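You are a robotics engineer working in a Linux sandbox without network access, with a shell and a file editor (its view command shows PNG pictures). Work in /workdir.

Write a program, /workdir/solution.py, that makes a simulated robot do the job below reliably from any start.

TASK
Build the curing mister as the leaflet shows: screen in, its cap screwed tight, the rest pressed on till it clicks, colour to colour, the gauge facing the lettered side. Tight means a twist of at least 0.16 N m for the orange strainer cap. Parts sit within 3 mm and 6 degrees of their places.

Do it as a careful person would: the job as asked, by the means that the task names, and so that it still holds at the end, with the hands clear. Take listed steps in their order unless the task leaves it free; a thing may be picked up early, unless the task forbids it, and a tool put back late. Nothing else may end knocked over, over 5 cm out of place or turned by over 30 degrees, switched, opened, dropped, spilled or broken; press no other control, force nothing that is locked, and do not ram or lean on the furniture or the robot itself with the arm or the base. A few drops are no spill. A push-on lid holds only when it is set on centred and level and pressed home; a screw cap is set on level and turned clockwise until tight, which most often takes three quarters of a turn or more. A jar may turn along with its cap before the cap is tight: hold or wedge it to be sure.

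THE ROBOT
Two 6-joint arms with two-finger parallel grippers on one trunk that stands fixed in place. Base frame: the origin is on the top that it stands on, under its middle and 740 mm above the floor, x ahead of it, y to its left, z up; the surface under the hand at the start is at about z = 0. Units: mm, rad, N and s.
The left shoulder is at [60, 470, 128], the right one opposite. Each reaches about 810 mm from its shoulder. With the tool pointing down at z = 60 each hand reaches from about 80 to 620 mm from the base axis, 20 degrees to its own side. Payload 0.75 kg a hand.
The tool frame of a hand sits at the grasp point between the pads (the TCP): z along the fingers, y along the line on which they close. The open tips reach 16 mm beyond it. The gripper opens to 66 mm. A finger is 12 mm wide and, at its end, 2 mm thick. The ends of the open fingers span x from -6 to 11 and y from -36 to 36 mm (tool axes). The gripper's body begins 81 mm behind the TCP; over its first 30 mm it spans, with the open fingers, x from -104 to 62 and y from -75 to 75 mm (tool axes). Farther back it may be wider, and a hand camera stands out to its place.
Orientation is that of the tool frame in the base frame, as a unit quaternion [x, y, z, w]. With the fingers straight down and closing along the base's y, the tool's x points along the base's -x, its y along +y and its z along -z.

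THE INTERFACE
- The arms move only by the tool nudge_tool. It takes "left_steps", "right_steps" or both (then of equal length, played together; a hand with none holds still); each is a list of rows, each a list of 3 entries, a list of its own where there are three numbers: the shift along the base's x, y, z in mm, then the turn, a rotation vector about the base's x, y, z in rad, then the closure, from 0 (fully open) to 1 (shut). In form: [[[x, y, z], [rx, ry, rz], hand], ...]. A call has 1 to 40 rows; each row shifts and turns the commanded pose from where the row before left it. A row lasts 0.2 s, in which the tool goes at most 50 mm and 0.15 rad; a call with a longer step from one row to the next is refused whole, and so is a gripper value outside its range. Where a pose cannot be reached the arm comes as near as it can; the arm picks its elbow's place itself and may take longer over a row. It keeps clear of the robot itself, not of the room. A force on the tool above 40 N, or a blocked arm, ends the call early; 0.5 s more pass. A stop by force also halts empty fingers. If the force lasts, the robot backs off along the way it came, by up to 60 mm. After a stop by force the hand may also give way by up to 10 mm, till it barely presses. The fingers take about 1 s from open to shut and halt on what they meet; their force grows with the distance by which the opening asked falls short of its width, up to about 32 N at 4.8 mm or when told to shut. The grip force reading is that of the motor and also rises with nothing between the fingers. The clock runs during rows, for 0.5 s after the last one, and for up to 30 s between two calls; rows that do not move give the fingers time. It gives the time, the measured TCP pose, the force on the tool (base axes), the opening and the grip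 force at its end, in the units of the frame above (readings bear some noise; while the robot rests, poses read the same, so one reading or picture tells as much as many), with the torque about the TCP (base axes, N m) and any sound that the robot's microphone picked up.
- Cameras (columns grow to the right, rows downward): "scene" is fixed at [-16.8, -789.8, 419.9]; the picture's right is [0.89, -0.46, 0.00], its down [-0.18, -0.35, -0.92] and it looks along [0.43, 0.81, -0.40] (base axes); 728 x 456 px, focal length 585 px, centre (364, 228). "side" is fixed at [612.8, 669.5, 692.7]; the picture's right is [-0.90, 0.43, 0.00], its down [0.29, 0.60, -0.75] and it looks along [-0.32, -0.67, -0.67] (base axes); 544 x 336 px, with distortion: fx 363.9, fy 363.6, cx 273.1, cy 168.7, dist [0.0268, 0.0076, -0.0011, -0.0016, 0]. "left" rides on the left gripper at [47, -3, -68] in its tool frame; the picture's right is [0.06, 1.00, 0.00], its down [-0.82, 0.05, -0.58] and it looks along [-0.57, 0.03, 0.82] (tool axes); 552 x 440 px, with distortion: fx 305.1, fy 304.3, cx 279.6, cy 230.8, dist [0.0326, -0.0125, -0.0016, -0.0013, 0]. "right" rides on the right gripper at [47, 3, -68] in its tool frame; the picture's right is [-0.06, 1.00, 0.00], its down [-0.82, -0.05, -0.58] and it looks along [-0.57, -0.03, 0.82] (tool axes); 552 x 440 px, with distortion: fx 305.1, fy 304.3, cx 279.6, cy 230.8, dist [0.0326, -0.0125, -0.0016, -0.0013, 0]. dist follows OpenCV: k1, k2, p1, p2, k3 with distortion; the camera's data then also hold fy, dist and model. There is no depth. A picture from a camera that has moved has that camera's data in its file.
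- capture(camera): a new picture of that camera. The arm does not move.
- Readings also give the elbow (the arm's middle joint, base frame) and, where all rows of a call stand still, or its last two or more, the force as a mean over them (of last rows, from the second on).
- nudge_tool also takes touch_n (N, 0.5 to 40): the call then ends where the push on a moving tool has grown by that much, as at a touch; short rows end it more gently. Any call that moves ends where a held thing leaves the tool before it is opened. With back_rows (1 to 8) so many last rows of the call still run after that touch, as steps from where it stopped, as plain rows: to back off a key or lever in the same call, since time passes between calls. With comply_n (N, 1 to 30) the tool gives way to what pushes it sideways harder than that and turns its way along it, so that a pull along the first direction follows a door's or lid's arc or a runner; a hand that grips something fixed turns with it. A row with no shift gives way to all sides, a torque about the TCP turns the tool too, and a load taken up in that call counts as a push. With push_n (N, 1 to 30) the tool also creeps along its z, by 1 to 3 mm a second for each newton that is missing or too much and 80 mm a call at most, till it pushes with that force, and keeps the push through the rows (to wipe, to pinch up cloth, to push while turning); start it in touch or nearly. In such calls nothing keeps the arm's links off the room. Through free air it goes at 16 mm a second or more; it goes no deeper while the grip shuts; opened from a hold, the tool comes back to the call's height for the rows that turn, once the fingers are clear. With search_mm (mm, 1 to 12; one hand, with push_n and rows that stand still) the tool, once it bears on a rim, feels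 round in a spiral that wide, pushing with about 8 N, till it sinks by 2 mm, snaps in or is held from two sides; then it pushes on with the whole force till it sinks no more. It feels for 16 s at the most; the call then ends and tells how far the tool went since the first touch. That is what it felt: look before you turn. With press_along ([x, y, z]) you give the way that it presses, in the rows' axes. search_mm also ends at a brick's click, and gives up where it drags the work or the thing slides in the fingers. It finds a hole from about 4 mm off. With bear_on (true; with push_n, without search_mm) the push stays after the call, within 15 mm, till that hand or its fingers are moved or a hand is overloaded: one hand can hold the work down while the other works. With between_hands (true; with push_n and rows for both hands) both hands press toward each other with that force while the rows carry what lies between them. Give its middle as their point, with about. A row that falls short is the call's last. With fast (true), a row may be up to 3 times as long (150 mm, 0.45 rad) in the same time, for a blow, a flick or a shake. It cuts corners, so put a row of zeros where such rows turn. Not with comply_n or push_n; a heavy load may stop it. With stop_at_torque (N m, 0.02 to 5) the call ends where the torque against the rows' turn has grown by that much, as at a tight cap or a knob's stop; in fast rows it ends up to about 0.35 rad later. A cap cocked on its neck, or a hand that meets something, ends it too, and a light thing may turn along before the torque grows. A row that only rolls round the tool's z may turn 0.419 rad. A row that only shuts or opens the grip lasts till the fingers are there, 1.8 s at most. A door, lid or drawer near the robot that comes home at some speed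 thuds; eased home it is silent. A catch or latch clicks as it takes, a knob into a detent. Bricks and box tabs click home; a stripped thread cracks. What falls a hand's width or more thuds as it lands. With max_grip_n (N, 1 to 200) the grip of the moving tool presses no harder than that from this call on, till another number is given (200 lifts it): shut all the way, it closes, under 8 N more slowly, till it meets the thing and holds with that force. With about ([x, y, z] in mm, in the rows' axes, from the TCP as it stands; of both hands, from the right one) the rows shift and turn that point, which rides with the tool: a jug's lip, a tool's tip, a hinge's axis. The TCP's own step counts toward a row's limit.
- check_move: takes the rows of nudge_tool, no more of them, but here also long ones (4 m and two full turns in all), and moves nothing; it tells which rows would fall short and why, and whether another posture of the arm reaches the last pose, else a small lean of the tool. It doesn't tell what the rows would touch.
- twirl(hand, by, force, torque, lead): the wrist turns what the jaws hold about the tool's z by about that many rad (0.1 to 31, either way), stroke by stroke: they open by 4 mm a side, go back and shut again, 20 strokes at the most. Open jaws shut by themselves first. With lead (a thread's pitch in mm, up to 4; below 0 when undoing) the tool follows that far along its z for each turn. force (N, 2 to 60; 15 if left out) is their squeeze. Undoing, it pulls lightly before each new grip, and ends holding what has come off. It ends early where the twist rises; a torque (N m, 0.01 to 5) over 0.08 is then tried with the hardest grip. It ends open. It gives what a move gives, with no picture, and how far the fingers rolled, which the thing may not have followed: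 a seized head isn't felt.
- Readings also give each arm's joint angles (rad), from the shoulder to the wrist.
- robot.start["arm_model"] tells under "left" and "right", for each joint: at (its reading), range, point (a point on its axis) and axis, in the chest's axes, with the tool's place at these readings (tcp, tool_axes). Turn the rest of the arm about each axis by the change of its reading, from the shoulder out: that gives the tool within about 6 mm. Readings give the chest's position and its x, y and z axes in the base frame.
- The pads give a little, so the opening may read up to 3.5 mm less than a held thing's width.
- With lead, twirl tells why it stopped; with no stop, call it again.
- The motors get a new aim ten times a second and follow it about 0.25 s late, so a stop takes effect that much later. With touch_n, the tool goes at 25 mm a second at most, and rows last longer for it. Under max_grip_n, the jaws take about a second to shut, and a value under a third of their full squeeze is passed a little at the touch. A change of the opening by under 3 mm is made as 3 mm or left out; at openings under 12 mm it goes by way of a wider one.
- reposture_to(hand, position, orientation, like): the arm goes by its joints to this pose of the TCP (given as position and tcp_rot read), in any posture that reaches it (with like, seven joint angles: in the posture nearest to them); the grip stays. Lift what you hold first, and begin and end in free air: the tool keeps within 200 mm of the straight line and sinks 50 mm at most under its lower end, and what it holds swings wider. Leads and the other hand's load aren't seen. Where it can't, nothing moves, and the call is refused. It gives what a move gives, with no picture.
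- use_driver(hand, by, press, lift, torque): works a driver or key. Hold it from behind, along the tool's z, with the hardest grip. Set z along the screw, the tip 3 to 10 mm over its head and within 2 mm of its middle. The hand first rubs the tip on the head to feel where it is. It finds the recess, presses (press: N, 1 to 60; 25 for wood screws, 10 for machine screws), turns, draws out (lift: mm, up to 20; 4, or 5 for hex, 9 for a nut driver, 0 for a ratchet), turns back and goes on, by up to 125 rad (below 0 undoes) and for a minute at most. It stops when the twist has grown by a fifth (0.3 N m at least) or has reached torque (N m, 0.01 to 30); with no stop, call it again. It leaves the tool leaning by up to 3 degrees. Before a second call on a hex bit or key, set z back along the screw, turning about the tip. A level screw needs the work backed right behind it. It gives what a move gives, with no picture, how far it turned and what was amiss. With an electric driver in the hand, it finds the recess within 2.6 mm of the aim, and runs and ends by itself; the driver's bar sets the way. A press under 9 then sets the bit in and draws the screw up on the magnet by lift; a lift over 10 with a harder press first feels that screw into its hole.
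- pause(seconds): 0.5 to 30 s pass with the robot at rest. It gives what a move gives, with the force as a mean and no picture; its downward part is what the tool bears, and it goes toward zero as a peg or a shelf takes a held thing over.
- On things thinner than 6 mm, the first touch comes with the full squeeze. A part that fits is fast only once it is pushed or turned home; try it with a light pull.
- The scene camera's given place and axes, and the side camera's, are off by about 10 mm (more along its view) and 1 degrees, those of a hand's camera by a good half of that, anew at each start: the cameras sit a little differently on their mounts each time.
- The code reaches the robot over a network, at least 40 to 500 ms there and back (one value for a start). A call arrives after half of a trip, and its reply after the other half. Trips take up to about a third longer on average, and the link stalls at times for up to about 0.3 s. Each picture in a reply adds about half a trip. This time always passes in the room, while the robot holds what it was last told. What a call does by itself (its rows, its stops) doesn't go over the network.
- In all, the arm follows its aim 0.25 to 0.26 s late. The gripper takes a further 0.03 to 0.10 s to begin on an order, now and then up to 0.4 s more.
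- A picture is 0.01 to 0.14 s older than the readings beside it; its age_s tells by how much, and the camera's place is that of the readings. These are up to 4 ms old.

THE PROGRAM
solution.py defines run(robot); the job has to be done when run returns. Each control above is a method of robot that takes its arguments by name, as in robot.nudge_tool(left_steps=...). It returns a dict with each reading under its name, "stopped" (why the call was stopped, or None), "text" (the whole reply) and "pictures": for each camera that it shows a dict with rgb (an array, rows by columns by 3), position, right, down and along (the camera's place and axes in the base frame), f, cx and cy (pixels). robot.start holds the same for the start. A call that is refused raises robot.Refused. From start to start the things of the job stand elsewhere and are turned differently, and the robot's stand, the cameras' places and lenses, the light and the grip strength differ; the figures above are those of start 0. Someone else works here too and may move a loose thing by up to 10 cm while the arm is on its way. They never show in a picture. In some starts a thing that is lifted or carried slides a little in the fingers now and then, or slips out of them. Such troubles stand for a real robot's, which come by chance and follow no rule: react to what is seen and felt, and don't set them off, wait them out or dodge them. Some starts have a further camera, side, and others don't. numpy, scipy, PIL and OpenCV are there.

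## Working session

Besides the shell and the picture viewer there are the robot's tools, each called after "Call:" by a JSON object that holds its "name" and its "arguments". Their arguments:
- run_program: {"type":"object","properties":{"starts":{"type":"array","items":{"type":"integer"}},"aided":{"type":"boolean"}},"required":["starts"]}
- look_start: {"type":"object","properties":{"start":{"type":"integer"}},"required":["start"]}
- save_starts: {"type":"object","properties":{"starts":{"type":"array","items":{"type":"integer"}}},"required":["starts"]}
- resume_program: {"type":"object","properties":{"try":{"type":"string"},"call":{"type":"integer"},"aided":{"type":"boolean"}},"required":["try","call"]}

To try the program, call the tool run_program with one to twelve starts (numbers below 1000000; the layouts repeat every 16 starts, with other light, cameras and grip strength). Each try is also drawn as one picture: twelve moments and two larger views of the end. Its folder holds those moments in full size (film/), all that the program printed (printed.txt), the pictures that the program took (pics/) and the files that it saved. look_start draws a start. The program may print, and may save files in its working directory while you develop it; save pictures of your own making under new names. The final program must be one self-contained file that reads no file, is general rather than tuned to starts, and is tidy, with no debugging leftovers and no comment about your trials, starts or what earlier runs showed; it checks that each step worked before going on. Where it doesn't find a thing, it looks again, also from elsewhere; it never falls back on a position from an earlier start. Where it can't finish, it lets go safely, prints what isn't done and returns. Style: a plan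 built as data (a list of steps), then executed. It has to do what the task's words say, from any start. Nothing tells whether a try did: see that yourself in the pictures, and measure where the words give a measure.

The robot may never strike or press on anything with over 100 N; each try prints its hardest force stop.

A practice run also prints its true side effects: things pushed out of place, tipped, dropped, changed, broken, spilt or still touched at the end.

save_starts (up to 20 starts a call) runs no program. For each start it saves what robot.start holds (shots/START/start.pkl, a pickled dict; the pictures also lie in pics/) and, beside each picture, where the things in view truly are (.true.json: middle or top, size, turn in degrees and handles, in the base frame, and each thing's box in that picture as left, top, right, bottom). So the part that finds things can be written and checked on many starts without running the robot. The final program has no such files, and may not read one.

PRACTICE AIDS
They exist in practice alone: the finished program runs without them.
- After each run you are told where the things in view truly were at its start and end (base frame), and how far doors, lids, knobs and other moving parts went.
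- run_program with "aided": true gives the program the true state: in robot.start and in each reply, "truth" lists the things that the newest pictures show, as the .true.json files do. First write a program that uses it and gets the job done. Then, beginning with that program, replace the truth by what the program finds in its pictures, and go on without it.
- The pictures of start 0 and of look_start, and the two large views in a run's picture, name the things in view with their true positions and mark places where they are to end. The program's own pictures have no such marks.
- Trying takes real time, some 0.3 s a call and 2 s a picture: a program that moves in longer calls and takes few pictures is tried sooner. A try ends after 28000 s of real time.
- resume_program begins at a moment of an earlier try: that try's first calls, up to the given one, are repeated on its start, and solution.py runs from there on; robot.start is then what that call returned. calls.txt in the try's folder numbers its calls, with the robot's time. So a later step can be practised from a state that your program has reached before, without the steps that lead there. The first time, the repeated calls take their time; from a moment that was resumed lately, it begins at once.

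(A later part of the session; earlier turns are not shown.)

```bash
cd /workdir; cat src/38_room* src/40_search*
```

```text
# ---------------------------------------------------------------- the room, as obstacles

TABLE_USED = 570.0  # To either side of the robot; beyond it lie other people's things.


def solid(pose, half, radius=0.0):
    """A box with these half sizes, widened in x and y by a radius; without width that is a cylinder."""
    return np.r_[inv(pose)[:3].ravel(), half, radius]


def frame_along(axis, position):
    across = unit(np.cross([0.3, 0.5, 0.81], axis))
    return frame(np.c_[across, np.cross(axis, across), axis], position)


def cylinders(shape, pose):
    """Solids that enclose the shape's cones."""
    return [solid(pose @ frame_along(piece[3:6], piece[:3] + piece[3:6] * piece[6] / 2), (0, 0, piece[6] / 2), piece[7:9].max())
            for piece in shape.cones]


def distances(solids, points):
    """Signed distance from each point to each solid."""
    solids = solids.astype(np.float32)
    x, y, z = (abs(points.astype(np.float32) @ solids[:, 4 * i:4 * i + 3].T + solids[:, 4 * i + 3]) - solids[:, 12 + i]
               for i in range(3))
    across = np.hypot(np.maximum(x, 0), np.maximum(y, 0)) + np.minimum(np.maximum(x, y), 0) - solids[:, 15]
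    return np.hypot(np.maximum(across, 0), np.maximum(z, 0)) + np.minimum(np.maximum(across, z), 0)


def clearance(solids, centres, radii, enough=30.0):
    """For each set of spheres, its distance from the solids, counted up to `enough`."""
    solids, least = np.array(solids), np.full(len(centres), enough)
    for group in np.array_split(np.arange(len(radii)), -(-len(radii) // 8)):
        points = centres[:, group]
        middle = points.mean(1)
        extent = (norm(points - middle[:, None]) + radii[group]).max(1)
        near = distances(solids, middle) < (extent + least)[:, None]
        for index in np.nonzero(near.any(0))[0]:
            rows = near[:, index]
            gaps = distances(solids[index:index + 1], points[rows].reshape(-1, 3)).reshape(-1, len(group)) - radii[group]
            least[rows] = np.minimum(least[rows], gaps.min(1))
    return least


def gripper_spheres(width):
    """Rows of centre and radius in the tool frame: the fingers, and the rest with some margin."""
    fingers, rest = [], [(53, 0, -82, 15), (38, 0, -97, 15), (20, 0, -85, 17), (-20, 0, -85, 17), (-7, 0, -120, 40),
                         (-7, 0, -155, 42), (0, 0, -195, 44), (0, 0, -225, 42), (-50, 0, -122, 21)]
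    for side in (-1, 1):
        for back in (1.2, 5, 10, 17, 26, 37, 50):
            radius = min(10, 1 + 0.22 * back)
            fingers += [(x, side * (width / 2 + PAD_SLOPE * back + radius), FINGER_TIP - back, radius)
                        for x in np.linspace(-2.5 - 0.365 * back + 0.7 * radius, 7.4 + 0.22 * back - 0.7 * radius, 3)]
        rest += [(x, side * (width / 2 + 18), -62, 16) for x in (-13, 12)] + [(-97, side * 10, -122, 21), (-75, side * 10, -110, 21)]
        rest += [(x, side * y, -85, 19) for x in (-8, 8) for y in (14, 39, 64)]
    return np.array(fingers), np.array(rest, float)


def foot_room(side, joints):
    """About how far the hand is from the zone around the arm's foot that the robot keeps it out of."""
    foot, spheres = shift(*shoulder(side)[:2]), np.array([(0, 0, -29, 49), (0, 0, -90, 70), (-100, 0, -115, 20)], float)
    return clearance([solid(foot, (0, 0, 45), 100), solid(foot, (0, 0, 134), 24)],
                     apply(forward(side, joints), spheres[:, :3]), spheres[:, 3], 100.0)


def shape_spheres(shape, pose):
    """Spheres that roughly fill the shape."""
    rows = []
    for piece in shape.cones:
        radius, length = piece[7:9].max(), piece[6]
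        inset = min(0.6 * radius, length / 2)
        for height in np.linspace(inset, length - inset, int((length - 2 * inset) / radius + 1.9)) if length > 5 else ():
            rows.append([*apply(pose, piece[:3] + piece[3:6] * height), radius])
    return np.array(rows)


class Room:
    """What is known of the things on the table."""

    def __init__(self, calibration):
        self.calibration, self.parts = calibration, make_parts()
        self.board, self.assembly = None, block_shape()

    @property
    def block(self):
        return self.calibration.block

    def seat(self, part, block=None):
        return (self.block if block is None else block) @ shift(*part.seat)

    def on_spigot(self, part, pose):
        """Whether the part, at this pose, only needs pressing down."""
        miss = between(self.seat(part), pose)
        askew = tilt_of(pose) if part.round else norm(miss[3:])
        return part.ledge > 0 and norm(miss[:2]) < 3 and miss[2] < part.entry - 2 and askew < 6 * DEG

    def set_fitted(self, part, fitted):
        part.fitted, part.pose = fitted, None
        self.assembly = block_shape([other for other in self.parts.values() if other.fitted])

    def loose(self, but=None):
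        return [part for part in self.parts.values() if part.pose is not None and part is not but]

    def scene(self, near, but=None):
        """The things that can hide what is at a point."""
        return [(self.assembly, self.block)] * bool(norm(self.block[:3, 3] - near) < 300) + [
            (part.shape, part.pose) for part in self.loose(but) if norm(part.middle() - near) < 60 + part.length]

    def floors(self):
        board = [] if self.board is None else [solid(self.board @ shift(z=-BOARD_TOP), (*BOARD_HALF, BOARD_TOP))]
        return [solid(shift(z=-50), (3000, 3000, 50))] + board

    def things(self, but=None):
        """The robot's fixed parts and all that has been found, with room for what has not."""
        found = [solid(shift(z=50), (0, 0, 55), 55), solid(shift(-20, 20, 400), (0, 0, 400), 65)]
        for side in SIDES.values():
            foot = shift(*shoulder(side)[:2])
            found += [solid(foot, (0, 0, 22), 108), solid(foot, (0, 0, 330), 66),
                      solid(shift(y=side * (TABLE_USED + 540)), (2000, 500, 100))]
        if self.board is None:
            return found + [solid(shift(450), (350, 600, 140)), solid(shift(700), (130, 400, 310))]
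        leaflet = self.board @ shift(180, 0, -BOARD_TOP) @ turn(Y, 30 * DEG) @ shift(40, 0, 150)
        found += [solid(leaflet, (43, 218, 165)), solid(self.board @ shift(450), (70, 2000, 2000)),
                  solid(self.block @ shift(z=-13), (*BLOCK_HALF, 13))]
        unseen = [part.length for part in self.parts.values()
                  if part.pose is None and part.length > 70 and not (part.fitted or part.held)]
        found += [solid(self.board @ shift(*peg), (0, 0, max(unseen + [12])), 5 + 6 * bool(unseen)) for peg in PEGS]
        return found + cylinders(self.assembly, self.block) + [
            piece for part in self.loose(but) for piece in cylinders(part.shape, part.pose)]

    def beyond_board(self, points):
        """How far the points are outside the board's outline; negative inside."""
        return (abs(apply(inv(self.board), points)[..., :2]) - BOARD_HALF).max(-1)

    def beyond_block(self, points):
        return (abs(apply(inv(self.block), points)[..., :2]) - BLOCK_HALF).max(-1)

    def ground(self, points):
        return np.where(self.beyond_block(points) < 0, BLOCK_TOP, BOARD_TOP * (self.beyond_board(points) < 0))

    def gap(self, part, poses):
        """How far the part hovers over what it would rest on."""
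        cones = part.shape.cones
        ends = apply(poses, np.vstack([cones[:, :3] + cones[:, 3:6] * cones[:, 6:7] * share for share in (0, 0.5, 1)]))
        radii = np.r_[cones[:, 7], cones[:, 7:9].mean(1), cones[:, 8]]
        slants = np.tile(norm(rotate(poses, cones[:, 3:6])[..., :2]), 3)
        return (ends[..., 2] - radii * slants - self.ground(ends)).min(-1)

    def in_work_area(self, points):
        """True around the board, off the robot's feet and the leaflet."""
        x, y = np.moveaxis(apply(inv(self.board), points)[..., :2], -1, 0)
        feet = np.minimum(*[norm(points[..., :2] - shoulder(side)[:2]) for side in SIDES.values()])
        return ((self.beyond_board(points) < 190) & (feet > 105) & (norm(points[..., :2]) > 50)
                & (abs(points[..., 1]) < TABLE_USED) & ~((x > 182) & (abs(y) < 212)))
# ---------------------------------------------------------------- finding things in pictures

def resting_poses(part, states):
    """Poses from rows of: middle x, y, z, heading, tilt, roll."""
    x, y, z, yaw, tilt, roll = states.T
    return shift(x, y, z) @ turn(Z, yaw) @ turn(Y, tilt) @ turn(Z, roll) @ shift(z=-part.length / 2)


def level_poses(states):
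    return shift(*states.T[:3]) @ turn(Z, states[:, 3])


def colour_patches(view, cells, material, smallest, largest):
    """Pixel lists of the connected patches of a material's colour whose area (mm^2) is plausible."""
    evidence = EVIDENCE[cells, MATERIALS.index(material)]
    mask = cv2.morphologyEx((evidence > 0.3).astype(np.uint8), cv2.MORPH_OPEN, np.ones((3, 3), np.uint8))
    count, labels, stats, centres = cv2.connectedComponentsWithStats(mask)
    falls = -rotate(view.camera, view.rays(centres))[:, 2]
    areas = stats[:, cv2.CC_STAT_AREA] * ((view.camera[2, 3] - 25) / np.maximum(falls, 0.01) / view.focal[0]) ** 2
    return [np.argwhere(labels[top:top + height, left:left + width] == label)[:, ::-1] + [left, top]
            for label, (left, top, width, height, _) in enumerate(stats)
            if label and falls[label] > 0.3 and smallest < areas[label] < largest]


def lay_over(view, patch, shape, material, poses):
    """The x and y shifts that put the material, or a piece of it, roughly onto the patch."""
    points, _, _, materials = shape.skin
    pieces = shape.cones[shape.cones[:, 9] == MATERIALS.index(material)]
    centres = np.vstack([pieces[:, :3] + pieces[:, 3:6] * pieces[:, 6:7] / 2, points[materials == MATERIALS.index(material)].mean(0)])
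    points = apply(poses, RANDOM.choice(centres, len(poses))[:, None])[:, 0]
    share = RANDOM.random((len(poses), 1)) ** 2
    rays = rotate(view.camera, view.rays(share * RANDOM.choice(patch, len(poses)) + (1 - share) * patch.mean(0)))
    eye = view.camera[:3, 3]
    return (eye + rays * ((points[:, 2] - eye[2]) / rays[:, 2])[:, None] - points)[:, :2]


def climb(states, score, jitter, apart, keep, least=3, tries=30):
    """Random local search; returns the best few states that differ by more than `apart`."""
    for spread in (1.0, 0.6, 0.35, 0.2, 0.0):
        scores, best = score(states), []
        while len(best) < keep and np.isfinite(scores).any():
            best.append(states[scores.argmax()])
            steps = states - best[-1]
            steps[:, 3:] = wrap(steps[:, 3:])
            scores[(abs(steps) < apart).all(1)] = -np.inf
        states = np.repeat(best, tries, axis=0)
        states = np.vstack([best, states + RANDOM.normal(size=states.shape) * jitter * spread])
        keep = max(least, keep - 1)
    return np.array(best)


def search_block(shape, view, others, last_pose):
    """The best fit of the block anywhere in the view."""
    seeds, guesses = [], [last_pose]
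    for patch in sorted(colour_patches(view, view.cells, "block", 1500, 1e5), key=len)[-3:]:
        states = np.c_[np.zeros((300, 2)), np.full(300, BLOCK_TOP), RANDOM.uniform(-np.pi, np.pi, 300)]
        states[:, :2] = lay_over(view, patch, shape, "block", level_poses(states))
        seeds.append(states)
    if seeds:
        best = climb(np.vstack(seeds), lambda states: agreement(shape, level_poses(states), view)[1],
                     [14, 14, 0, 0.12], [25, 25, 1, 0.4], keep=7)
        guesses += [pose @ turn(Z, angle) for pose in level_poses(best) for angle in (0, np.pi)]
    return max((fit_edges(shape, guess, [view], stiffness((15, 15, 15, 4, 4, 4)), others, (12, 8, 5, 3, 2, 2))
                for guess in guesses), key=lambda fit: fit.support ** 2 * np.sqrt(fit.count))


def search_board(views, block, assembly):
    """The fit of the board that lies under the block, with its pegs on the far side."""
    def wood_within(states):
        return np.array([wood @ (abs(apply(inv(pose), points)[:, :2]) < BOARD_HALF).all(1) for pose in level_poses(states)])

    points = block[:3, 3] * [1, 1, 0] + RANDOM.uniform([-350, -650, BOARD_TOP], [350, 650, BOARD_TOP], (15000, 3))
    cells = [view.cells_at(view.pixels(apply(inv(view.camera), points)), without(view, [(assembly, block)], 3)) for view in views]
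    wood = EVIDENCE[cells, MATERIALS.index("wood")].sum(0).clip(-1, 1)
    states = np.r_[block[:2, 3], BOARD_TOP, 0] + RANDOM.uniform(-1, 1, (150, 4)) * [120, 200, 0, 0.1]
    for spread in (1.0, 0.3):
        states = climb(states, wood_within, spread * np.array([25, 40, 0, 0.05]), [5, 5, 1, 0.02], keep=3, least=1)
    return fit_edges(BOARD, level_poses(states)[0], views, stiffness((20, 20, 0.01, 0.001, 0.001, 3)), [(assembly, block)], (12, 8, 5))


def without(view, scene, grow, cells=None):
    """The view's colour cells, less those that the scene explains."""
    mask = view.silhouette([(shape, inv(view.camera) @ pose) for shape, pose in scene], grow)
    return np.where(mask, UNSEEN, view.cells if cells is None else cells)


def halo(part, poses, view, cells):
    """Evidence for the part's colour just outside of it, which speaks for a larger thing."""
    points, normals, areas, materials = (values[::2] for values in part.shape.skin)
    poses = inv(view.camera) @ poses
    points, normals = apply(poses, points + 3.5 * normals), rotate(poses, normals)
    sideways = abs((points * normals).sum(-1)) < 0.3 * norm(points)
    evidence = EVIDENCE[view.cells_at(view.pixels(points), cells), materials]
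    return (2 * areas * sideways * np.maximum(evidence, 0)).sum(-1)


def search_part(room, part, views, masked, allowed, effort):
    """For each way of resting, the poses that match the colours best; `allowed` vets the middle's place."""
    def score(states):
        poses, total = resting_poses(part, states), np.zeros(len(states))
        for view, cells in zip(views, masked):
            shown = view.shows(view.pixels(apply(inv(view.camera), states[:, :3])), -20)
            if shown.any():
                total[shown] += agreement(part.shape, poses[shown], view, cells)[1] - halo(part, poses[shown], view, cells)
        return np.where(allowed(states[:, :3]), total - 0.1 * abs(total) * (room.gap(part, poses) / 4) ** 2, -1e9)

    def seeds(tilt, count):
        found = [np.zeros((0, 6))]
        for view, colour, patch in patches:
            states = np.c_[np.zeros((count, 2)), np.full(count, 20.0), RANDOM.uniform(-np.pi, np.pi, count),
                           np.full(count, tilt), RANDOM.choice([-90, 90], count) * DEG]
            for _ in range(2):
                states[:, :2] += lay_over(view, patch, part.shape, colour, resting_poses(part, states))
                states[:, 2] -= room.gap(part, resting_poses(part, states)) * RANDOM.choice([1, 1, 1, 0.5], count)
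            found.append(states[allowed(states[:, :3])])
        return np.vstack(found)

    def nearly_allowed(view, patch):
        ray, eye = rotate(view.camera, view.rays(patch.mean(0))), view.camera[:3, 3]
        return allowed(eye + ray * (20 - eye[2]) / ray[2] + RANDOM.normal(size=(30, 3)) * [part.length / 3, part.length / 3, 0]).any()

    patches = [(view, colour, patch) for view, cells in zip(views, masked) for colour in part.colours
               for patch in colour_patches(view, cells, colour, 40, 6000) if nearly_allowed(view, patch)]
    spin = 0 if part.round else 0.3
    stances = [(part.lying, 40, [4, 4, 2.5, 0.3, 0.1, 0], 6, 3), (0, 8 if part.round else 24, [4, 4, 2, spin, 0, 0], 3, 2)]
    stances += [(np.pi, 8, [4, 4, 2, 0, 0, 0], 2, 1)] * part.stands_on_head
    guesses = []
    for tilt, count, jitter, keep, least in stances:
        states, keep, least = seeds(tilt, count * effort), keep * effort, least * effort
        if tilt == 0 and len(states) and part.round:
            on_pegs = np.c_[apply(room.board, np.c_[PEGS, [part.length / 2] * len(PEGS)]), np.zeros((len(PEGS), 3))]
            states = np.vstack([states, on_pegs])
        if len(states):
            best = climb(states, score, jitter, [9, 9, 30, 0.9 if jitter[3] else 9, 0.7, 9 if part.round else 1], keep, least, 24)
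            guesses += list(zip(score(best), resting_poses(part, best)))
    top = max([value for value, _ in guesses], default=0)
    return [pose for value, pose in guesses if value > min(0.4 * top, top - 300)]


def search_seat(room, part, views, masked):
    """The poses that match the colours best for a part that is stuck on its seat, too high or askew."""
    def poses(states):
        x, y, z, pitch, roll, spin = states.T
        return room.seat(part) @ shift(x, y, z + part.entry / 2) @ turn(Y, pitch) @ turn(X, roll) @ turn(Z, spin)

    def score(states):
        total = sum(agreement(part.shape, poses(states), *pair)[1] - halo(part, poses(states), *pair) for pair in zip(views, masked))
        return total - 1e9 * (norm(states[:, :3] / [7, 7, 0.7 * part.entry]) > 1)

    spread = np.array([2, 2, part.entry / 3, 0.25, 0.25, 0 if part.round else 1])
    states = RANDOM.normal(size=(400, 6)) * spread
    upright = np.outer(np.linspace(-0.5, 0.5, 7), [0, 0, part.entry, 0, 0, 0])
    return [*poses(climb(states, score, spread / 3, [3, 3, 4, 0.15, 0.15, 0.3], keep=4, least=2)),
            poses(upright)[score(upright).argmax()]]


def turned_over(part, pose):
    return pose @ shift(z=part.length) @ turn(Y, np.pi)


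def socket_shows(part, pose, views):
    """Positive where the end at the part's origin shows a dark bore, negative where it is plainly closed."""
    angles = np.linspace(0, 2 * np.pi, 24, endpoint=False)
    ring = np.c_[np.cos(angles), np.sin(angles), np.zeros(24)]
    circles, total = np.array([0.55 * part.bore * ring, (part.bore + part.holds[0].radius) / 2 * ring]), 0.0
    for view in views:
        seen = inv(view.camera) @ pose
        facing, pixels = unit(seen[:3, 3]) @ seen[:3, 2], view.pixels(apply(seen, circles))
        if facing > 0.3 and (view.cells_at(pixels) != UNSEEN).all():
            inside, around = np.log(np.median(view.sample(pixels).mean(2), axis=1) + 8)
            total += (facing - 0.2) * min(around - inside - 0.13, 0.2)
    return total


def resting_prior(part, pose):
    """How firmly a fit is tied to the pose in which the part rests."""
    if abs(pose[2, 2]) > 0.75:
        sway = 0.5 if abs(pose[2, 2]) > 0.998 else 4
        return stiffness((5, 5, 2, sway, sway, 0.5 if part.round else 30))
    return stiffness((5, 5, 2, 0.5, 4, 20), turn(Z, heading(pose[:, 2])))


def judge(room, part, guess, views, masked, reaches=(8, 5, 3, 2)):
    """How well the guess fits, from 0 to 1, once it is refined in the views that show it best; and its new pose."""
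    seen = np.array([agreement(part.shape, guess, *pair) for pair in zip(views, masked)])
    worth = seen[:, 0] / norm(np.array([view.camera[:3, 3] for view in views]) - guess[:3, 3]) ** 2
    chosen = [index for index in np.argsort(worth)[-3:] if worth[index] > 0.25 * worth.max()]
    fit = fit_edges(part.shape, guess, [views[index] for index in chosen], resting_prior(part, guess),
                    room.scene(guess[:3, 3], part), reaches, play=0.8 if len(chosen) > 1 else 0.01)
    area, colour = sum((np.array(agreement(part.shape, fit.pose, views[index], masked[index])) for index in chosen), np.zeros(2))
    return fit.support * min(1, fit.count / 40) * (0.7 + 0.3 * colour / max(area, 1)), fit.pose


def locate(room, parts, views, allowed, on_block=False, effort=1):
    """The merit and pose of those parts that are found in the views, at places that allowed(part, points) admits."""
    def match(part):
        guesses = search_part(room, part, views, masked, lambda points: allowed(part, points), effort)
        if on_block and allowed(part, part.middle(room.seat(part))[None])[0]:
            guesses += search_seat(room, part, views, masked)
        return max([judge(room, part, guess, views, masked) for guess in guesses], key=lambda result: result[0], default=(0, None))

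    known = [(Shape(room.assembly.cones) if on_block else room.assembly, room.block)]
    known += [(part.shape, part.pose) for part in room.loose() if part not in parts]
    masked = [without(view, known, 4) for view in views]
    matches, found = {part: match(part) for part in parts}, {}
    while matches:
        part = max(matches, key=lambda part: matches[part][0] + 0.002 * part.length)
        merit, pose = matches.pop(part)
        if merit > 0.4:
            if part.bore:
                pose = max((pose, turned_over(part, pose)), key=lambda way: socket_shows(part, way, views) + 0.01 * way[2, 2])
            found[part] = merit, pose
            masked = [without(view, [(part.shape, pose)], 4, cells) for view, cells in zip(views, masked)]
            for other, (_, place) in matches.items():
                if place is not None and distances(np.array(cylinders(part.shape, pose)), other.middle(place)[None]).min() < 12:
                    matches[other] = match(other)
    return found


def find_in_hand(part, grasp, view, others):
    """The fit of a held part, looked for around the pose in the tool frame that it should have."""
    def slid(states):
        x, _, z, pitch = states.T
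        return view.tool @ shift(x + PAD[0], 0, z + PAD[2]) @ turn(Y, pitch) @ shift(*-PAD) @ grasp

    prior = stiffness((4, 0.6, 4, 1.5, 8, 1.5 if part.round else 3), view.tool)
    fits = [fit_edges(part.shape, view.tool @ grasp, [view], prior, others, (14, 9, 5, 3, 2, 2))]
    if fits[0].support < 0.7:
        states = RANDOM.normal(size=(400, 4)) * [5, 0, 5, 0.3]
        states[:100, :3] = 0
        best = climb(states, lambda states: agreement(part.shape, slid(states), view)[1] - halo(part, slid(states), view, None),
                     [2, 0, 2, 0.1], [4, 1, 4, 0.15], keep=4)
        fits += [fit_edges(part.shape, guess, [view], prior, others, (9, 5, 3, 2, 2)) for guess in slid(best)]
    return max(fits, key=lambda fit: fit.support * min(1, fit.count / 40) + 0.15 * (fit is fits[0]))
```

```bash
cd /workdir; cat src/45_* src/50_*
```

```text
# ---------------------------------------------------------------- hand-eye calibration

class Calibration:
    """A Kalman filter over each arm's joint offsets and tool offset, and the block's pose."""

    ARM = {"left": 0, "right": 12}
    BLOCK_AT = 24
    ARM_SPREAD = np.r_[[1.5 * DEG] * 6, [1.5] * 3, [0.3 * DEG] * 3]

    def __init__(self):
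        self.state = np.zeros(30)
        self.covariance = np.diag(np.r_[self.ARM_SPREAD, self.ARM_SPREAD, np.ones(6)] ** 2)
        self.block_guess = np.eye(4)

    def _correction(self, hand, state):
        values = state[self.ARM[hand]:][:12]
        return values[:6], moved(np.eye(4), values[6:])

    def true_tool(self, hand, reading, state=None):
        """Where the fingers are when the tool's pose reads as given."""
        offsets, tool_offset = self._correction(hand, self.state if state is None else state)
        joints = inverse(SIDES[hand], reading)
        return forward(SIDES[hand], joints + offsets) @ inv(forward(SIDES[hand], joints)) @ reading @ tool_offset

    def tool_at(self, hand, joints):
        offsets, tool_offset = self._correction(hand, self.state)
        return forward(SIDES[hand], joints + offsets) @ tool_offset

    def joints_for(self, hand, tool):
        """The joint readings at which the fingers are at the given pose."""
        offsets, tool_offset = self._correction(hand, self.state)
        return inverse(SIDES[hand], tool @ inv(tool_offset)) - offsets

    @property
    def block(self):
        return moved(self.block_guess, self.state[self.BLOCK_AT:])

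    def restart_block(self, pose):
        self.block_guess = shift(pose[0, 3], pose[1, 3], BLOCK_TOP) @ turn(Z, heading(pose[:, 0]))
        self.state[self.BLOCK_AT:] = self.covariance[self.BLOCK_AT:] = self.covariance[:, self.BLOCK_AT:] = 0
        self.covariance[self.BLOCK_AT:, self.BLOCK_AT:] = np.diag([30, 30, 0.3, 0.05 * DEG, 0.05 * DEG, 10 * DEG]) ** 2

    def loosen_block(self):
        """Allows for the block having been nudged."""
        self.covariance[self.BLOCK_AT:, self.BLOCK_AT:] += np.diag([1, 1, 0, 0, 0, 0.4 * DEG]) ** 2

    def loosen_all(self):
        self.covariance += np.diag(np.r_[self.ARM_SPREAD / 4, self.ARM_SPREAD / 4, 3, 3, 0, 0, 0, DEG]) ** 2

    def observe(self, hand, reading, tool, fit):
        """Takes in a fit of the block made with the tool taken to be at `tool`; False if it is implausible."""
        in_tool = inv(tool) @ fit.pose

        def miss(state):
            return between(moved(self.block_guess, state[self.BLOCK_AT:]), self.true_tool(hand, reading, state) @ in_tool)

        lever = np.eye(6)
        lever[:3, 3:] = np.cross(np.eye(3), fit.pose[:3, 3] - tool[:3, 3]).T
        noise = (1.5 * np.linalg.inv(fit.information + 1e-6 * np.eye(6))
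                 + lever @ np.linalg.inv(stiffness((0.4, 0.4, 0.4, 0.15, 0.15, 0.15))) @ lever.T)
        state = self.state
        for _ in range(3):
            now = miss(state)
            slopes = np.array([miss(state + step) - now for step in 1e-5 * np.eye(30)]).T / 1e-5
            surprise = slopes @ (state - self.state) - now
            weight = np.linalg.inv(slopes @ self.covariance @ slopes.T + noise)
            gain = self.covariance @ slopes.T @ weight
            state = self.state + gain @ surprise
        if surprise @ weight @ surprise > 60:
            return False
        self.state, self.covariance = state, self.covariance - gain @ slopes @ self.covariance
        return True
# ---------------------------------------------------------------- one arm

OPEN_WIDTH = 66.0
JOINT_STIFFNESS = np.array([125.0, 220, 400, 30, 37, 20])


class Lag:
    """A Kalman filter per joint for how far it trails its aim: an offset, and friction against its way."""

    def __init__(self, side):
        self.side, self.ways = side, np.zeros(6)
        self.state = np.tile([0.0, 1.0], (6, 1))
        self.covariance = np.tile(np.diag([0.3 * DEG, 0.15]) ** 2, (6, 1, 1))

    def usual(self, joints):
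        """The usual sag and friction of the joints; the shoulder's grow with the reach."""
        reach = norm(links(self.side, joints)[1][:2, 3] - shoulder(self.side)[:2])
        return (np.array([0, 0.6 - 0.004 * reach, 0, 0, -0.2, 0]) * DEG,
                np.array([0.15, 0.25 + 0.0019 * reach, 0.3, 0.1, 0.15, 0.1]) * DEG)

    def expected(self, joints, ways):
        sag, friction = self.usual(joints)
        return sag + self.state[:, 0] + self.state[:, 1] * friction * ways

    def learn(self, aim, joints, travel, slid):
        """Takes in where the joints that slid came to rest."""
        self.covariance[:, 0, 0] += (0.05 * DEG) ** 2 + (0.006 * norm(travel)) ** 2
        self.covariance[:, 1, 1] += (0.1 * norm(travel)) ** 2 * (self.covariance[:, 1, 1] < 0.02)
        surprise = aim - joints - self.expected(joints, self.ways)
        terms = np.c_[np.ones(6), self.usual(joints)[1] * self.ways] * (slid | (surprise * self.ways > 0))[:, None]
        spread = np.einsum("jab,jb->ja", self.covariance, terms)
        gain = spread / ((spread * terms).sum(1, keepdims=True) + (0.15 * DEG) ** 2)
        self.state += gain * surprise[:, None]
        self.covariance -= gain[:, :, None] * spread[:, None]


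class Arm:
    """Moves one arm by its joints, making up for their friction, and takes its camera's pictures."""

    def __init__(self, robot, hand, calibration):
        self.robot, self.hand, self.side, self.calibration = robot, hand, SIDES[hand], calibration
        self.reply, self.heard, self.lag = robot.start, "", Lag(self.side)
        self.aim, self.closure = self.joints, 1 - self.width / OPEN_WIDTH
        self.mount = self.given_mount = inv(self.reading) @ View(robot.start["pictures"][hand]).reported
        self.held = self.grasp = self.radius = None
        self.failed_postures = []

    @property
    def reading(self):
        return frame(Rotation.from_quat(self.reply[self.hand + "_tcp_rot"]).as_matrix(), self.reply[self.hand + "_position"])

    @property
    def joints(self):
        return inverse(self.side, self.reading)

    @property
    def tool(self):
        return self.calibration.true_tool(self.hand, self.reading)

    @property
    def width(self):
        return self.reply[self.hand + "_width"]

    @property
    def push(self):
        return self.reply[self.hand + "_contact_force"][2]

    @property
    def clicked(self):
        return "snap" in self.heard or "click" in self.heard

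    def joints_for(self, tool):
        return self.calibration.joints_for(self.hand, tool)

    def tool_at(self, joints):
        return self.calibration.tool_at(self.hand, joints)

    def take_aim(self):
        """Commands the aim outright, since the steps sent so far need not add up to it."""
        pose = forward(self.side, self.aim)
        with suppress(self.robot.Refused):
            self.reply = self.robot.reposture_to(hand=self.hand, position=pose[:3, 3].tolist(), like=np.insert(self.aim, 2, 0).tolist(),
                                                 orientation=Rotation.from_matrix(pose[:3, :3]).as_quat().tolist())

    def send(self, aims, **options):
        """Plays joint aims as rows, split where they are too long; False if the motion was cut short."""
        rows, pose = [], forward(self.side, self.aim)
        for aim in aims:
            rates = np.c_[jacobian(self.side, self.aim) @ (aim - self.aim), jacobian(self.side, aim) @ (aim - self.aim)]
            count = int(max(norm(rates[:3].T).max() / 42, norm(rates[3:].T).max() / 0.125, abs(aim - self.aim).max() / 0.14)) + 1
            for target in forward(self.side, np.linspace(self.aim, aim, count + 1)[1:]):
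                step, pose = between(pose, target), target
                pieces = int(max(norm(step[:3]) / 49, norm(step[3:]) / 0.148)) + 1
                rows += [[(step[:3] / pieces).tolist(), (step[3:] / pieces).tolist(), float(np.clip(self.closure, 0, 1))]] * pieces
            self.aim = aim
        for first in range(0, len(rows), 40):
            self.reply = self.robot.nudge_tool(**{self.hand + "_steps": rows[first:first + 40]}, **options)
            self.heard += str(self.reply.get("heard") or "")
            if self.reply["stopped"] or "out of reach" in self.reply["text"]:
                self.aim, self.lag.ways = self.joints + self.lag.expected(self.joints, 0), np.zeros(6)
                return False
        return True

    def follow(self, path, free=True, **options):
        """Goes through the joint readings given, leading each joint by its lag; free: nothing will be touched."""
        start, ways, aims = self.joints, self.lag.ways, []
        turned_at, idle = start, (abs(np.array(path) - start) < 0.03 * DEG).all(0)
        for here, there in zip([start, *path], path):
            before, ways = ways, np.where(abs(there - here) > 0.03 * DEG, np.sign(there - here), ways)
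            turned_at = np.where(ways != before, here, turned_at)
            if (ways != before)[:3].any() and abs(there - here).max() > 0.01:
                aims.append(here + self.lag.expected(here, ways))
            aims.append(there + self.lag.expected(there, ways))
        if not self.send(np.where(idle, self.aim, aims + aims[-1:]), **options):
            return False
        self.lag.ways = ways
        if free:
            self.lag.learn(self.aim, self.joints, self.joints - start, (self.joints - turned_at) * ways > 0.15 * DEG)
        return True

    def relax(self):
        """Takes the aim back to where the arm is, so that it no longer presses."""
        self.lag.ways = np.zeros(6)
        for _ in range(2):
            self.send([self.joints + self.lag.expected(self.joints, 0)] * 2)

    def straight(self, target, step=8.0, **options):
        start = self.tool
        way = between(start, target)
        count = int(max(norm(way[:3]) / step, norm(way[3:]) / 0.08)) + 1
        return self.follow([self.joints_for(moved(start, way * share)) for share in np.arange(1, count + 1) / count], **options)

    def jacobian_at(self, point):
        """Motion of a point that rides with the tool, and the tool's turn, per turn of each joint."""
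        rates = jacobian(self.side, self.joints)
        rates[:3] += np.cross(rates[3:].T, point - self.tool[:3, 3]).T
        return rates

    def fine_step(self, target, point):
        """Joint steps for a small, exact move of a point of the tool; the wrist stands in for big joints that would stick."""
        wanted = self.joints_for(target) - self.joints
        used = (wanted * self.lag.ways > 0.12 * DEG) | (abs(wanted) > np.array([0.3, 0.35, 0.4, -1, -1, -1]) * DEG)
        rates = self.jacobian_at(point) / np.array([0.15, 0.15, 1.0, DEG, DEG, DEG])[:, None]
        step = np.zeros(6)
        step[used] = np.linalg.lstsq(rates[:, used], rates @ wanted, rcond=None)[0]
        return step

    def settle(self, target, point, sideways, upward, tries=6, free=True):
        """Steers until the point, given where it is to be, is there within the tolerances (mm)."""
        in_tool = apply(inv(target), point)
        for _ in range(tries):
            miss = point - apply(self.tool, in_tool)
            if norm(miss[:2]) < sideways and abs(miss[2]) < upward and norm(between(self.tool, target)[3:]) < 1.5 * DEG:
                return True
            self.follow([self.joints + self.fine_step(target, point - miss)], free or miss[2] > 0)
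        return False

    def wiggle_to(self, target, point, radius, force):
        """Goes to a pose close by and bears down there, while the wrist leads a point of the tool round in circles."""
        angles = np.linspace(0, 8 * np.pi, 25)[1:, None]
        shares = angles / angles[-1]
        circles = np.c_[np.cos(angles), np.sin(angles)] * radius * np.minimum(shares / 0.6, (1 - shares) / 0.1).clip(0, 1)
        path = (self.joints + self.fine_step(target, point) * (3 * shares).clip(0, 1)
                + self.wind_up(point, force) * (3 * shares - 0.7).clip(0, 1))
        path[:, 3:5] += circles @ np.linalg.pinv(self.jacobian_at(point)[:2, 3:5], 0.2).T
        return self.follow(list(path), free=False)

    def wind_up(self, point, force):
        """How far beyond their places the joints must aim for a point of the tool to press down with a force."""
        return -force * self.jacobian_at(point)[2] / 1000 / JOINT_STIFFNESS

    def twist(self, point):
        """The torque on the tool about the upright axis through a point, in N m and anticlockwise."""
        lever = (self.tool[:3, 3] - point) / 1000
        return (self.reply[self.hand + "_torque"] + np.cross(lever, self.reply[self.hand + "_contact_force"]))[2]

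    def set_width(self, width, **options):
        self.closure = 1 - width / OPEN_WIDTH
        self.send([self.aim], **options)

    def look(self):
        reply = self.robot.capture(camera=self.hand)
        view, self.heard = View(reply["pictures"][self.hand]), self.heard + str(reply.get("heard") or "")
        view.hand, view.reading = self.hand, view.reported @ inv(self.given_mount)
        view.blockers = finger_scene(inv(self.mount), self.width)
        self.place_view(view)
        return view

    def place_view(self, view):
        view.tool = self.calibration.true_tool(self.hand, view.reading)
        view.camera = view.tool @ self.mount
```

```bash
cd /workdir; cat src/60_*
```

```text
# ---------------------------------------------------------------- planning

LEANS = np.array([0, 12, 24, 34, 44, 54, 64, 78, 95, 112, 126, 140]) * DEG
LEANS_FROM_SOCKET = np.array([158, 178]) * DEG
FINGER_PLAYS = np.array([7.0, 5.5, 4.0])
BACK_OFF, LIFT = 38.0, 32.0
RELAY_COST, AWKWARD, NEVER = 3.0, 16.0, 1e6


class Setback(Exception):
    """Something did not go as planned."""


@dataclass
class Leg:
    """One pick and place. grip: the tool's pose in the part's frame, once that is turned by spin; spot: None for its seat."""
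    arm: Arm
    spin: np.ndarray
    grip: np.ndarray
    radius: float
    spot: np.ndarray
    cost: float


class Grips:
    """The tool's poses in the part's frame for its holds, at all leans that clear it; leaning forward puts the camera below."""

    def __init__(self, part, makeshift=False):
        leans = np.r_[LEANS, LEANS_FROM_SOCKET] if part.stands_on_head or part.bore else LEANS
        rows, tools, leans = [], [], np.unique(np.r_[leans, -leans])
        for hold in part.holds:
            if makeshift or not hold.makeshift:
                poses = shift(z=hold.height) @ turn(Z, hold.spin * DEG) @ turn(X, hold.slant * DEG) @ turn(Y, np.pi - leans) @ shift(*-PAD)
                fingers, body = (clearance(cylinders(part.shape, np.eye(4)), apply(poses, spheres[:, :3]), spheres[:, 3])
                                 for spheres in gripper_spheres(2 * hold.radius))
                fits = (fingers > -1) & (body > 2)
                rows += [(hold.radius, lean, hold.makeshift) for lean in leans[fits]]
                tools += list(poses[fits])
        self.tools, (self.radii, self.leans, self.makeshift) = np.array(tools), np.array(rows).T

    def __len__(self):
        return len(self.tools)


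def spun(part, poses, count=24):
    """Each pose, or stack of poses, turned about the part's axis in all ways that make no difference."""
    if not part.round:
        return poses[..., None, :, :]
    level = np.arctan2(poses[..., 2, 1], poses[..., 2, 0]) * (abs(poses[..., 2, 2]) < 0.8)
    return poses[..., None, :, :] @ turn(Z, level[..., None] + np.arange(count) * 2 * np.pi / count)


def posture_cost(joints, margin=0.0):
    """Grows as the elbow nears its stretch and the wrist its ends."""
    near_end = np.maximum(0.15 - np.minimum(joints - JOINT_LOW, JOINT_HIGH - joints), 0) / 0.15
    cost = (np.maximum(0.95 - joints[..., 2], 0) / 0.2) ** 2 + (near_end[..., 3:] ** 2).sum(-1) + 0.1 * joints[..., 3] ** 2
    return np.where(within_limits(joints, margin), cost, NEVER)


class Planner:
    """Chooses paths, viewpoints and grips that keep clear of the room."""

    def __init__(self, room, arms):
        self.room, self.arms = room, arms

    def clearance(self, arm, joints, width, but=None, enough=20.0, loaded=False):
        """Distance of hand and forearm from all things; the fingertips may come close to the floor."""
        spheres = np.vstack(gripper_spheres(width) + ((shape_spheres(arm.held.shape, arm.grasp),) if loaded else ()))
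        elbow, wrist, _ = links(arm.side, joints)
        forearm = np.linspace(elbow[:, :3, 3], wrist[:, :3, 3], 6, axis=1)[:, 2:]
        centres = np.concatenate([apply(arm.tool_at(joints), spheres[:, :3]), forearm], 1)
        radii = np.r_[spheres[:, 3], [42] * 4]
        return np.min([clearance(self.room.floors(), centres, radii, enough) + 3.5,
                       clearance(self.room.things(but), centres, radii, enough), 0.6 * foot_room(arm.side, joints)], axis=0)

    def waypoints(self, arm, ends, width):
        """Joint readings that a way between the ends may pass through: the ends, retreats from them, and detours."""
        found = []
        for end in ends:
            found += [arm.joints_for(shift(z=up) @ arm.tool_at(end) @ shift(z=-back))
                      for up, back in ((25, 0), (50, 0), (0, 60), (50, 50), (110, 0), (30, 130), (110, 70), (180, 40))]
            found += [end + [0, -up, fold, 0, 0, 0] for up, fold in ((0.15, 0.1), (0.35, 0.25), (0.6, 0.5))]
        detours = ends[0] + (ends[1] - ends[0]) * RANDOM.uniform(-0.2, 1.2, (400, 6)).clip(0, 1)
        detours += RANDOM.normal([0, -0.2, 0, 0, 0, 0], 0.4, detours.shape) * RANDOM.random((400, 1))
        detours = detours[within_limits(detours)]
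        detours = detours[self.clearance(arm, detours, width, enough=30.0, loaded=arm.held is not None) > 28]
        return np.vstack([ends, np.array(found)[within_limits(np.array(found), -0.03)], detours[:120]])

    def path(self, arm, goal, width):
        """Joint readings that lead to the goal's, closer together where there is little room."""
        def line(start, end):
            count = int(max(norm(between(arm.tool_at(start), arm.tool_at(end))[:3]) / 14, abs(end - start).max() / 0.05)) + 2
            joints = np.linspace(start, end, count)
            return joints, self.clearance(arm, joints, width, enough=60.0, loaded=arm.held is not None)

        def toll(joints, room):
            away = norm(arm.tool_at(joints)[:, None, :3, 3] - arm.tool_at(ends)[:, :3, 3])
            wanted, needed = (np.minimum((spares - play + slope * away).min(1), most)
                              for play, slope, most in ((2, 0.2, 28), (4, 0.08, 12)))
            return np.inf if (room < needed).any() else 0.4 * max((wanted - room).max(), 0)

        ends = np.array([arm.joints, goal])
        spares, nodes, lines = np.minimum(line(*ends)[1][[0, -1]], 15), self.waypoints(arm, ends, width), {}
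        lengths = norm((nodes[:, None] - nodes) * [2, 2, 1.5, 0.5, 0.7, 0.3]) + 0.1
        unchecked, route = np.ones(lengths.shape), []
        while not route or not all(edge in lines for edge in route):
            before, node, route = dijkstra(lengths + 0.01 * len(lines) * unchecked, indices=0, return_predecessors=True)[1], 1, []
            if before[1] < 0 or len(lines) > 600:
                raise Setback("no clear way")
            while node:
                route, node = [(before[node], node)] + route, before[node]
            for edge in route:
                if edge not in lines:
                    lines[edge], unchecked[edge] = line(*nodes[list(edge)]), 0
                    lengths[edge] += (extra := toll(*lines[edge]))
                    if extra:
                        route = []
                        break
        path = []
        for joints, room in (lines[edge] for edge in route):
            steps = norm(np.diff(arm.tool_at(joints)[:, :3, 3], axis=0)) / np.clip(0.7 * room[1:], 8, 40)
            rows = np.r_[0, np.cumsum(np.maximum(steps, abs(np.diff(joints, axis=0)).max(1) / 0.12))]
            shares = np.interp(np.linspace(0, rows[-1], int(rows[-1] + 1.99))[1:], rows, np.linspace(0, 1, len(rows)))
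            path += [joints[0] + (joints[-1] - joints[0]) * share for share in shares]
        return path or [goal]

    def hidden(self, lines, but=None):
        """For lines of sight, each given as points, whether they graze something."""
        return clearance(self.room.things(but), lines, np.zeros(lines.shape[1]), 12.0) < 12

    def viewpoint(self, arm, target, distance, elevation, earlier=(), but=None):
        """Joint readings from which the camera sees the target, from another side than in the earlier views."""
        count = 4000
        rise, away = np.minimum(elevation + RANDOM.normal(0, 12, count), 88), distance * RANDOM.uniform(0.95, 1.9, count) ** 1.3
        bearing, roll = RANDOM.uniform(-np.pi, np.pi, (2, count))
        cameras = (shift(*target) @ turn(Z, bearing) @ turn(Y, (90 + rise) * DEG) @ turn(Z, roll)
                   @ turn(X, -8 * DEG))
        ways = rotate(cameras, np.array([[0, -np.sin(8 * DEG), np.cos(8 * DEG)]]))[:, 0]
        cameras[:, :3, 3] -= ways * away[:, None]
        joints = arm.joints_for(cameras @ inv(arm.mount))
        costs = (posture_cost(joints) + 0.7 * norm((joints - arm.joints) * [1, 1, 1, 0.7, 0.7, 0.6])
                 + ((rise - elevation) / 14) ** 2 + 5 * (away / distance - 1))
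        for view in earlier:
            costs += 3 * np.exp(-(norm(ways - unit(target - view.camera[:3, 3])) / 0.6) ** 2)
        best = np.argsort(costs)[:250]
        room = self.clearance(arm, joints[best], OPEN_WIDTH, enough=30.0, loaded=arm.held is not None)
        sight = target - ways[best, None] * np.linspace(30, distance, 16)[:, None]
        hidden = self.hidden(sight, but)
        costs = costs[best] + 3 * hidden + (30 - room) / 5 + NEVER * (room < 18)
        if costs.min() >= NEVER:
            raise Setback("no place to look from")
        return joints[best[costs.argmin()]]

    def opening(self, arm, part, tool, radius):
        """The widest opening around the part that does not bring the fingers too near to other things."""
        widths, joints = np.minimum(2 * (radius + FINGER_PLAYS), OPEN_WIDTH), arm.joints_for(np.array([tool, tool @ shift(z=-BACK_OFF / 2)]))
        return max(widths, key=lambda width: self.clearance(arm, joints, width, part, 4.0).min() + 0.1 * width)

    def grip_costs(self, arm, part, tools, radius, rise, lenient=False):
        """Cost of holding the part with each tool pose, coming in along the fingers and rising with it.

        lenient: for a grip that is already planned, the margins may be used up.
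        """
        flat, costs = tools.reshape(-1, 4, 4), np.full(tools[..., 0, 0].size, NEVER)
        needed, margin = (-0.7, -0.06) if lenient else (2.0, 0.0)
        rows = np.nonzero((flat[:, 2, 2] < -0.35 - 2 * margin) & (abs(flat[:, 2, 1]) < 0.25))[0]
        costs[rows], least, opened = 0, np.full(len(costs), 15.0), 2 * (radius + FINGER_PLAYS[-1])
        for up, back, width in ((0, 0, opened), (0, BACK_OFF, opened), (rise, 0, 2 * radius)):
            joints = arm.joints_for(shift(z=up) @ flat[rows] @ shift(z=-back))
            failures = sum(6 * np.exp(-(norm(joints - failed) / 0.3) ** 2) for failed in arm.failed_postures)
            costs[rows] = np.maximum(costs[rows], posture_cost(joints, margin) + failures)
            joints, rows = joints[costs[rows] < NEVER], rows[costs[rows] < NEVER]
            if len(rows):
                least[rows] = np.minimum(least[rows], self.clearance(arm, joints, width, part, 15.0))
                rows = rows[least[rows] > needed]
        costs += np.where(least > needed, (6 / np.maximum(least, 2)) ** 2, NEVER) + (flat[:, 2, 1] / 0.15) ** 2
        costs += 10 * np.maximum(2 - least, 0)
        return costs.reshape(tools.shape[:-2])

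    def cost_table(self, part, grips, poses, rise):
        """Costs by pose, arm and grip, and spin, for a stack of spun poses."""
        costs = np.zeros((len(poses), len(self.arms), len(grips), poses.shape[1]))
        for index, arm in enumerate(self.arms):
            for radius in np.unique(grips.radii):
                same = grips.radii == radius
                costs[:, index, same] = self.grip_costs(arm, part, poses[:, None] @ grips.tools[same, None], radius, rise)
        return costs.reshape(len(poses), -1, poses.shape[1])

    def free_spots(self, part, count=36):
        """Places on the table to set the part down, spread out around the block."""
        room, reach = self.room, part.length / 2
        points = np.c_[RANDOM.uniform([100, -350], [520, 400], (1500, 2)), np.zeros(1500)]
        points[:, 2] = room.ground(points)
        spare = distances(np.array(room.things()), points + [0, 0, 10]).min(1) - reach
        points = points[room.in_work_area(points) & (spare > 25) & (abs(room.beyond_board(points)) > reach + 12)]
        spots = []
        for point in sorted(points, key=lambda point: abs(point[1]) + RANDOM.uniform(0, 100)):
            if len(spots) < count and all(norm(point - spot) > 35 + 0.12 * abs(point[1]) for spot in spots):
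                spots.append(point)
        return np.array(spots).reshape(-1, 3)

    def placements(self, part):
        """Stacks of spun poses in which the part can be set down, standing and lying, with what each costs."""
        spots = self.free_spots(part)
        places = shift(*spots.T)[:, None] @ turn(Z, np.arange(8) * 45 * DEG + RANDOM.uniform(0, 1, (len(spots), 1)))
        lying = (places @ turn(Y, part.lying) @ shift(z=-part.length / 2)).reshape(-1, 4, 4)
        if part.round:
            standing, lying = spun(part, places[:, 0], 12), spun(part, lying, 2)
        else:
            standing, lying = places.reshape(-1, 1, 4, 4), (lying[::3, None] @ turn(Z, np.array([90, -90]) * DEG)).reshape(-1, 1, 4, 4)
        lying = shift(z=-self.room.gap(part, lying[:, 0]))[:, None] @ lying
        stacks = [(standing, (part.length / part.holds[0].radius / 6) ** 2), (lying, 0.7)]
        return stacks + [(turned_over(part, standing), 1.0)] * bool(part.stands_on_head or part.bore)

    def first_leg(self, part, grips, aside):
        """The first leg of the cheapest way to the seat, by up to two stops on the table; aside: by at least one."""
        poses = spun(part, np.array([part.pose] + [turned_over(part, part.pose)] * part.reversible))
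        picks = self.cost_table(part, grips, poses, LIFT)
        first = picks.min((0, 2)) + np.tile(grips.makeshift, len(self.arms))
        last = self.cost_table(part, grips, spun(part, self.room.seat(part)[None]), part.entry + LIFT).min((0, 2))
        last += np.tile((grips.leans / (42 * DEG)) ** 2 * (1 + part.seat[2] / 100) + 0.4 * (grips.leans < 0)
                        + NEVER * grips.makeshift, len(self.arms))
        onward, stops = np.minimum(last, 10) if aside else last.copy(), [None] * len(last)
        if first.min() < NEVER and (aside or (first + last).min() > min(first.min() + last.min() + RELAY_COST, NEVER)):
            stacks = self.placements(part)
            tables = [self.cost_table(part, grips, stack, LIFT) for stack, _ in stacks]
            holds, spins = np.vstack([table.min(2) for table in tables]), np.vstack([table.argmin(2) for table in tables])
            places = [(spun_poses, cost) for stack, cost in stacks for spun_poses in stack]
            for must_stop in (False, aside):
                by_place = holds + ((holds + onward).min(1) + [cost for _, cost in places] + RELAY_COST)[:, None]
                for grip in np.nonzero((by_place.min(0) < onward) | must_stop)[0]:
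                    place = by_place[:, grip].argmin()
                    onward[grip], stops[grip] = by_place[place, grip], places[place][0][spins[place, grip]]
        best = (first + onward).argmin()
        pose = poses[np.unravel_index(picks[:, best].argmin(), picks[:, best].shape)]
        return Leg(self.arms[best // len(grips)], inv(part.pose) @ pose, grips.tools[best % len(grips)],
                   grips.radii[best % len(grips)], stops[best], first[best] + onward[best])

    def route(self, part, aside=False):
        """The next leg for the part, by a makeshift hold if need be; None if it cannot be taken."""
        leg = self.first_leg(part, Grips(part), aside)
        if leg.cost > AWKWARD:
            leg = min(leg, self.first_leg(part, Grips(part, makeshift=True), aside), key=lambda leg: leg.cost)
        return leg if leg.cost < NEVER else None

    def best_spin(self, arm, radius, pose, rise):
        """The pose turned about the held part's axis in the way that suits the arm, and its camera's view, best."""
        poses = spun(arm.held, pose, 48)
        tools, over = poses @ inv(arm.grasp), np.array([0, 0, rise - LIFT + 7])
        sight = pose[:3, 3] + over + ((tools @ arm.mount)[:, None, :3, 3] - pose[:3, 3]) * np.linspace(0.35, 1, 8)[:, None]
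        costs = self.grip_costs(arm, arm.held, tools, radius, rise, lenient=True) + 3 * self.hidden(sight)
        if costs.min() >= NEVER:
            raise Setback("the grip does not suit the place")
        return poses[costs.argmin()]

    def stroke(self, part):
        """The arm and the tool poses, in the seat's frame, for the best clockwise stroke about the seat's axis."""
        grips, spins = Grips(part), turn(Z, -np.arange(72) * 5 * DEG)
        costs = self.cost_table(part, grips, (self.room.seat(part) @ spins)[None], 8.0)[0]
        best = 0, None, None
        for index, row in enumerate(np.tile(costs, 2)):
            ease = np.exp(-(grips.leans[index % len(grips)] / (30 * DEG)) ** 2)
            for first in range(72):
                run = np.cumprod(row[first:first + 37] < 3.5).sum()
                value = ease * (1 / (1 + row[first:first + run])).sum()
                if run > 4 and value > best[0]:
                    best = value, self.arms[index // len(grips)], np.roll(spins, -first, 0)[:run] @ grips.tools[index % len(grips)]
        if not best[0]:
            raise Setback("no room to turn it")
        return best[1:]
```

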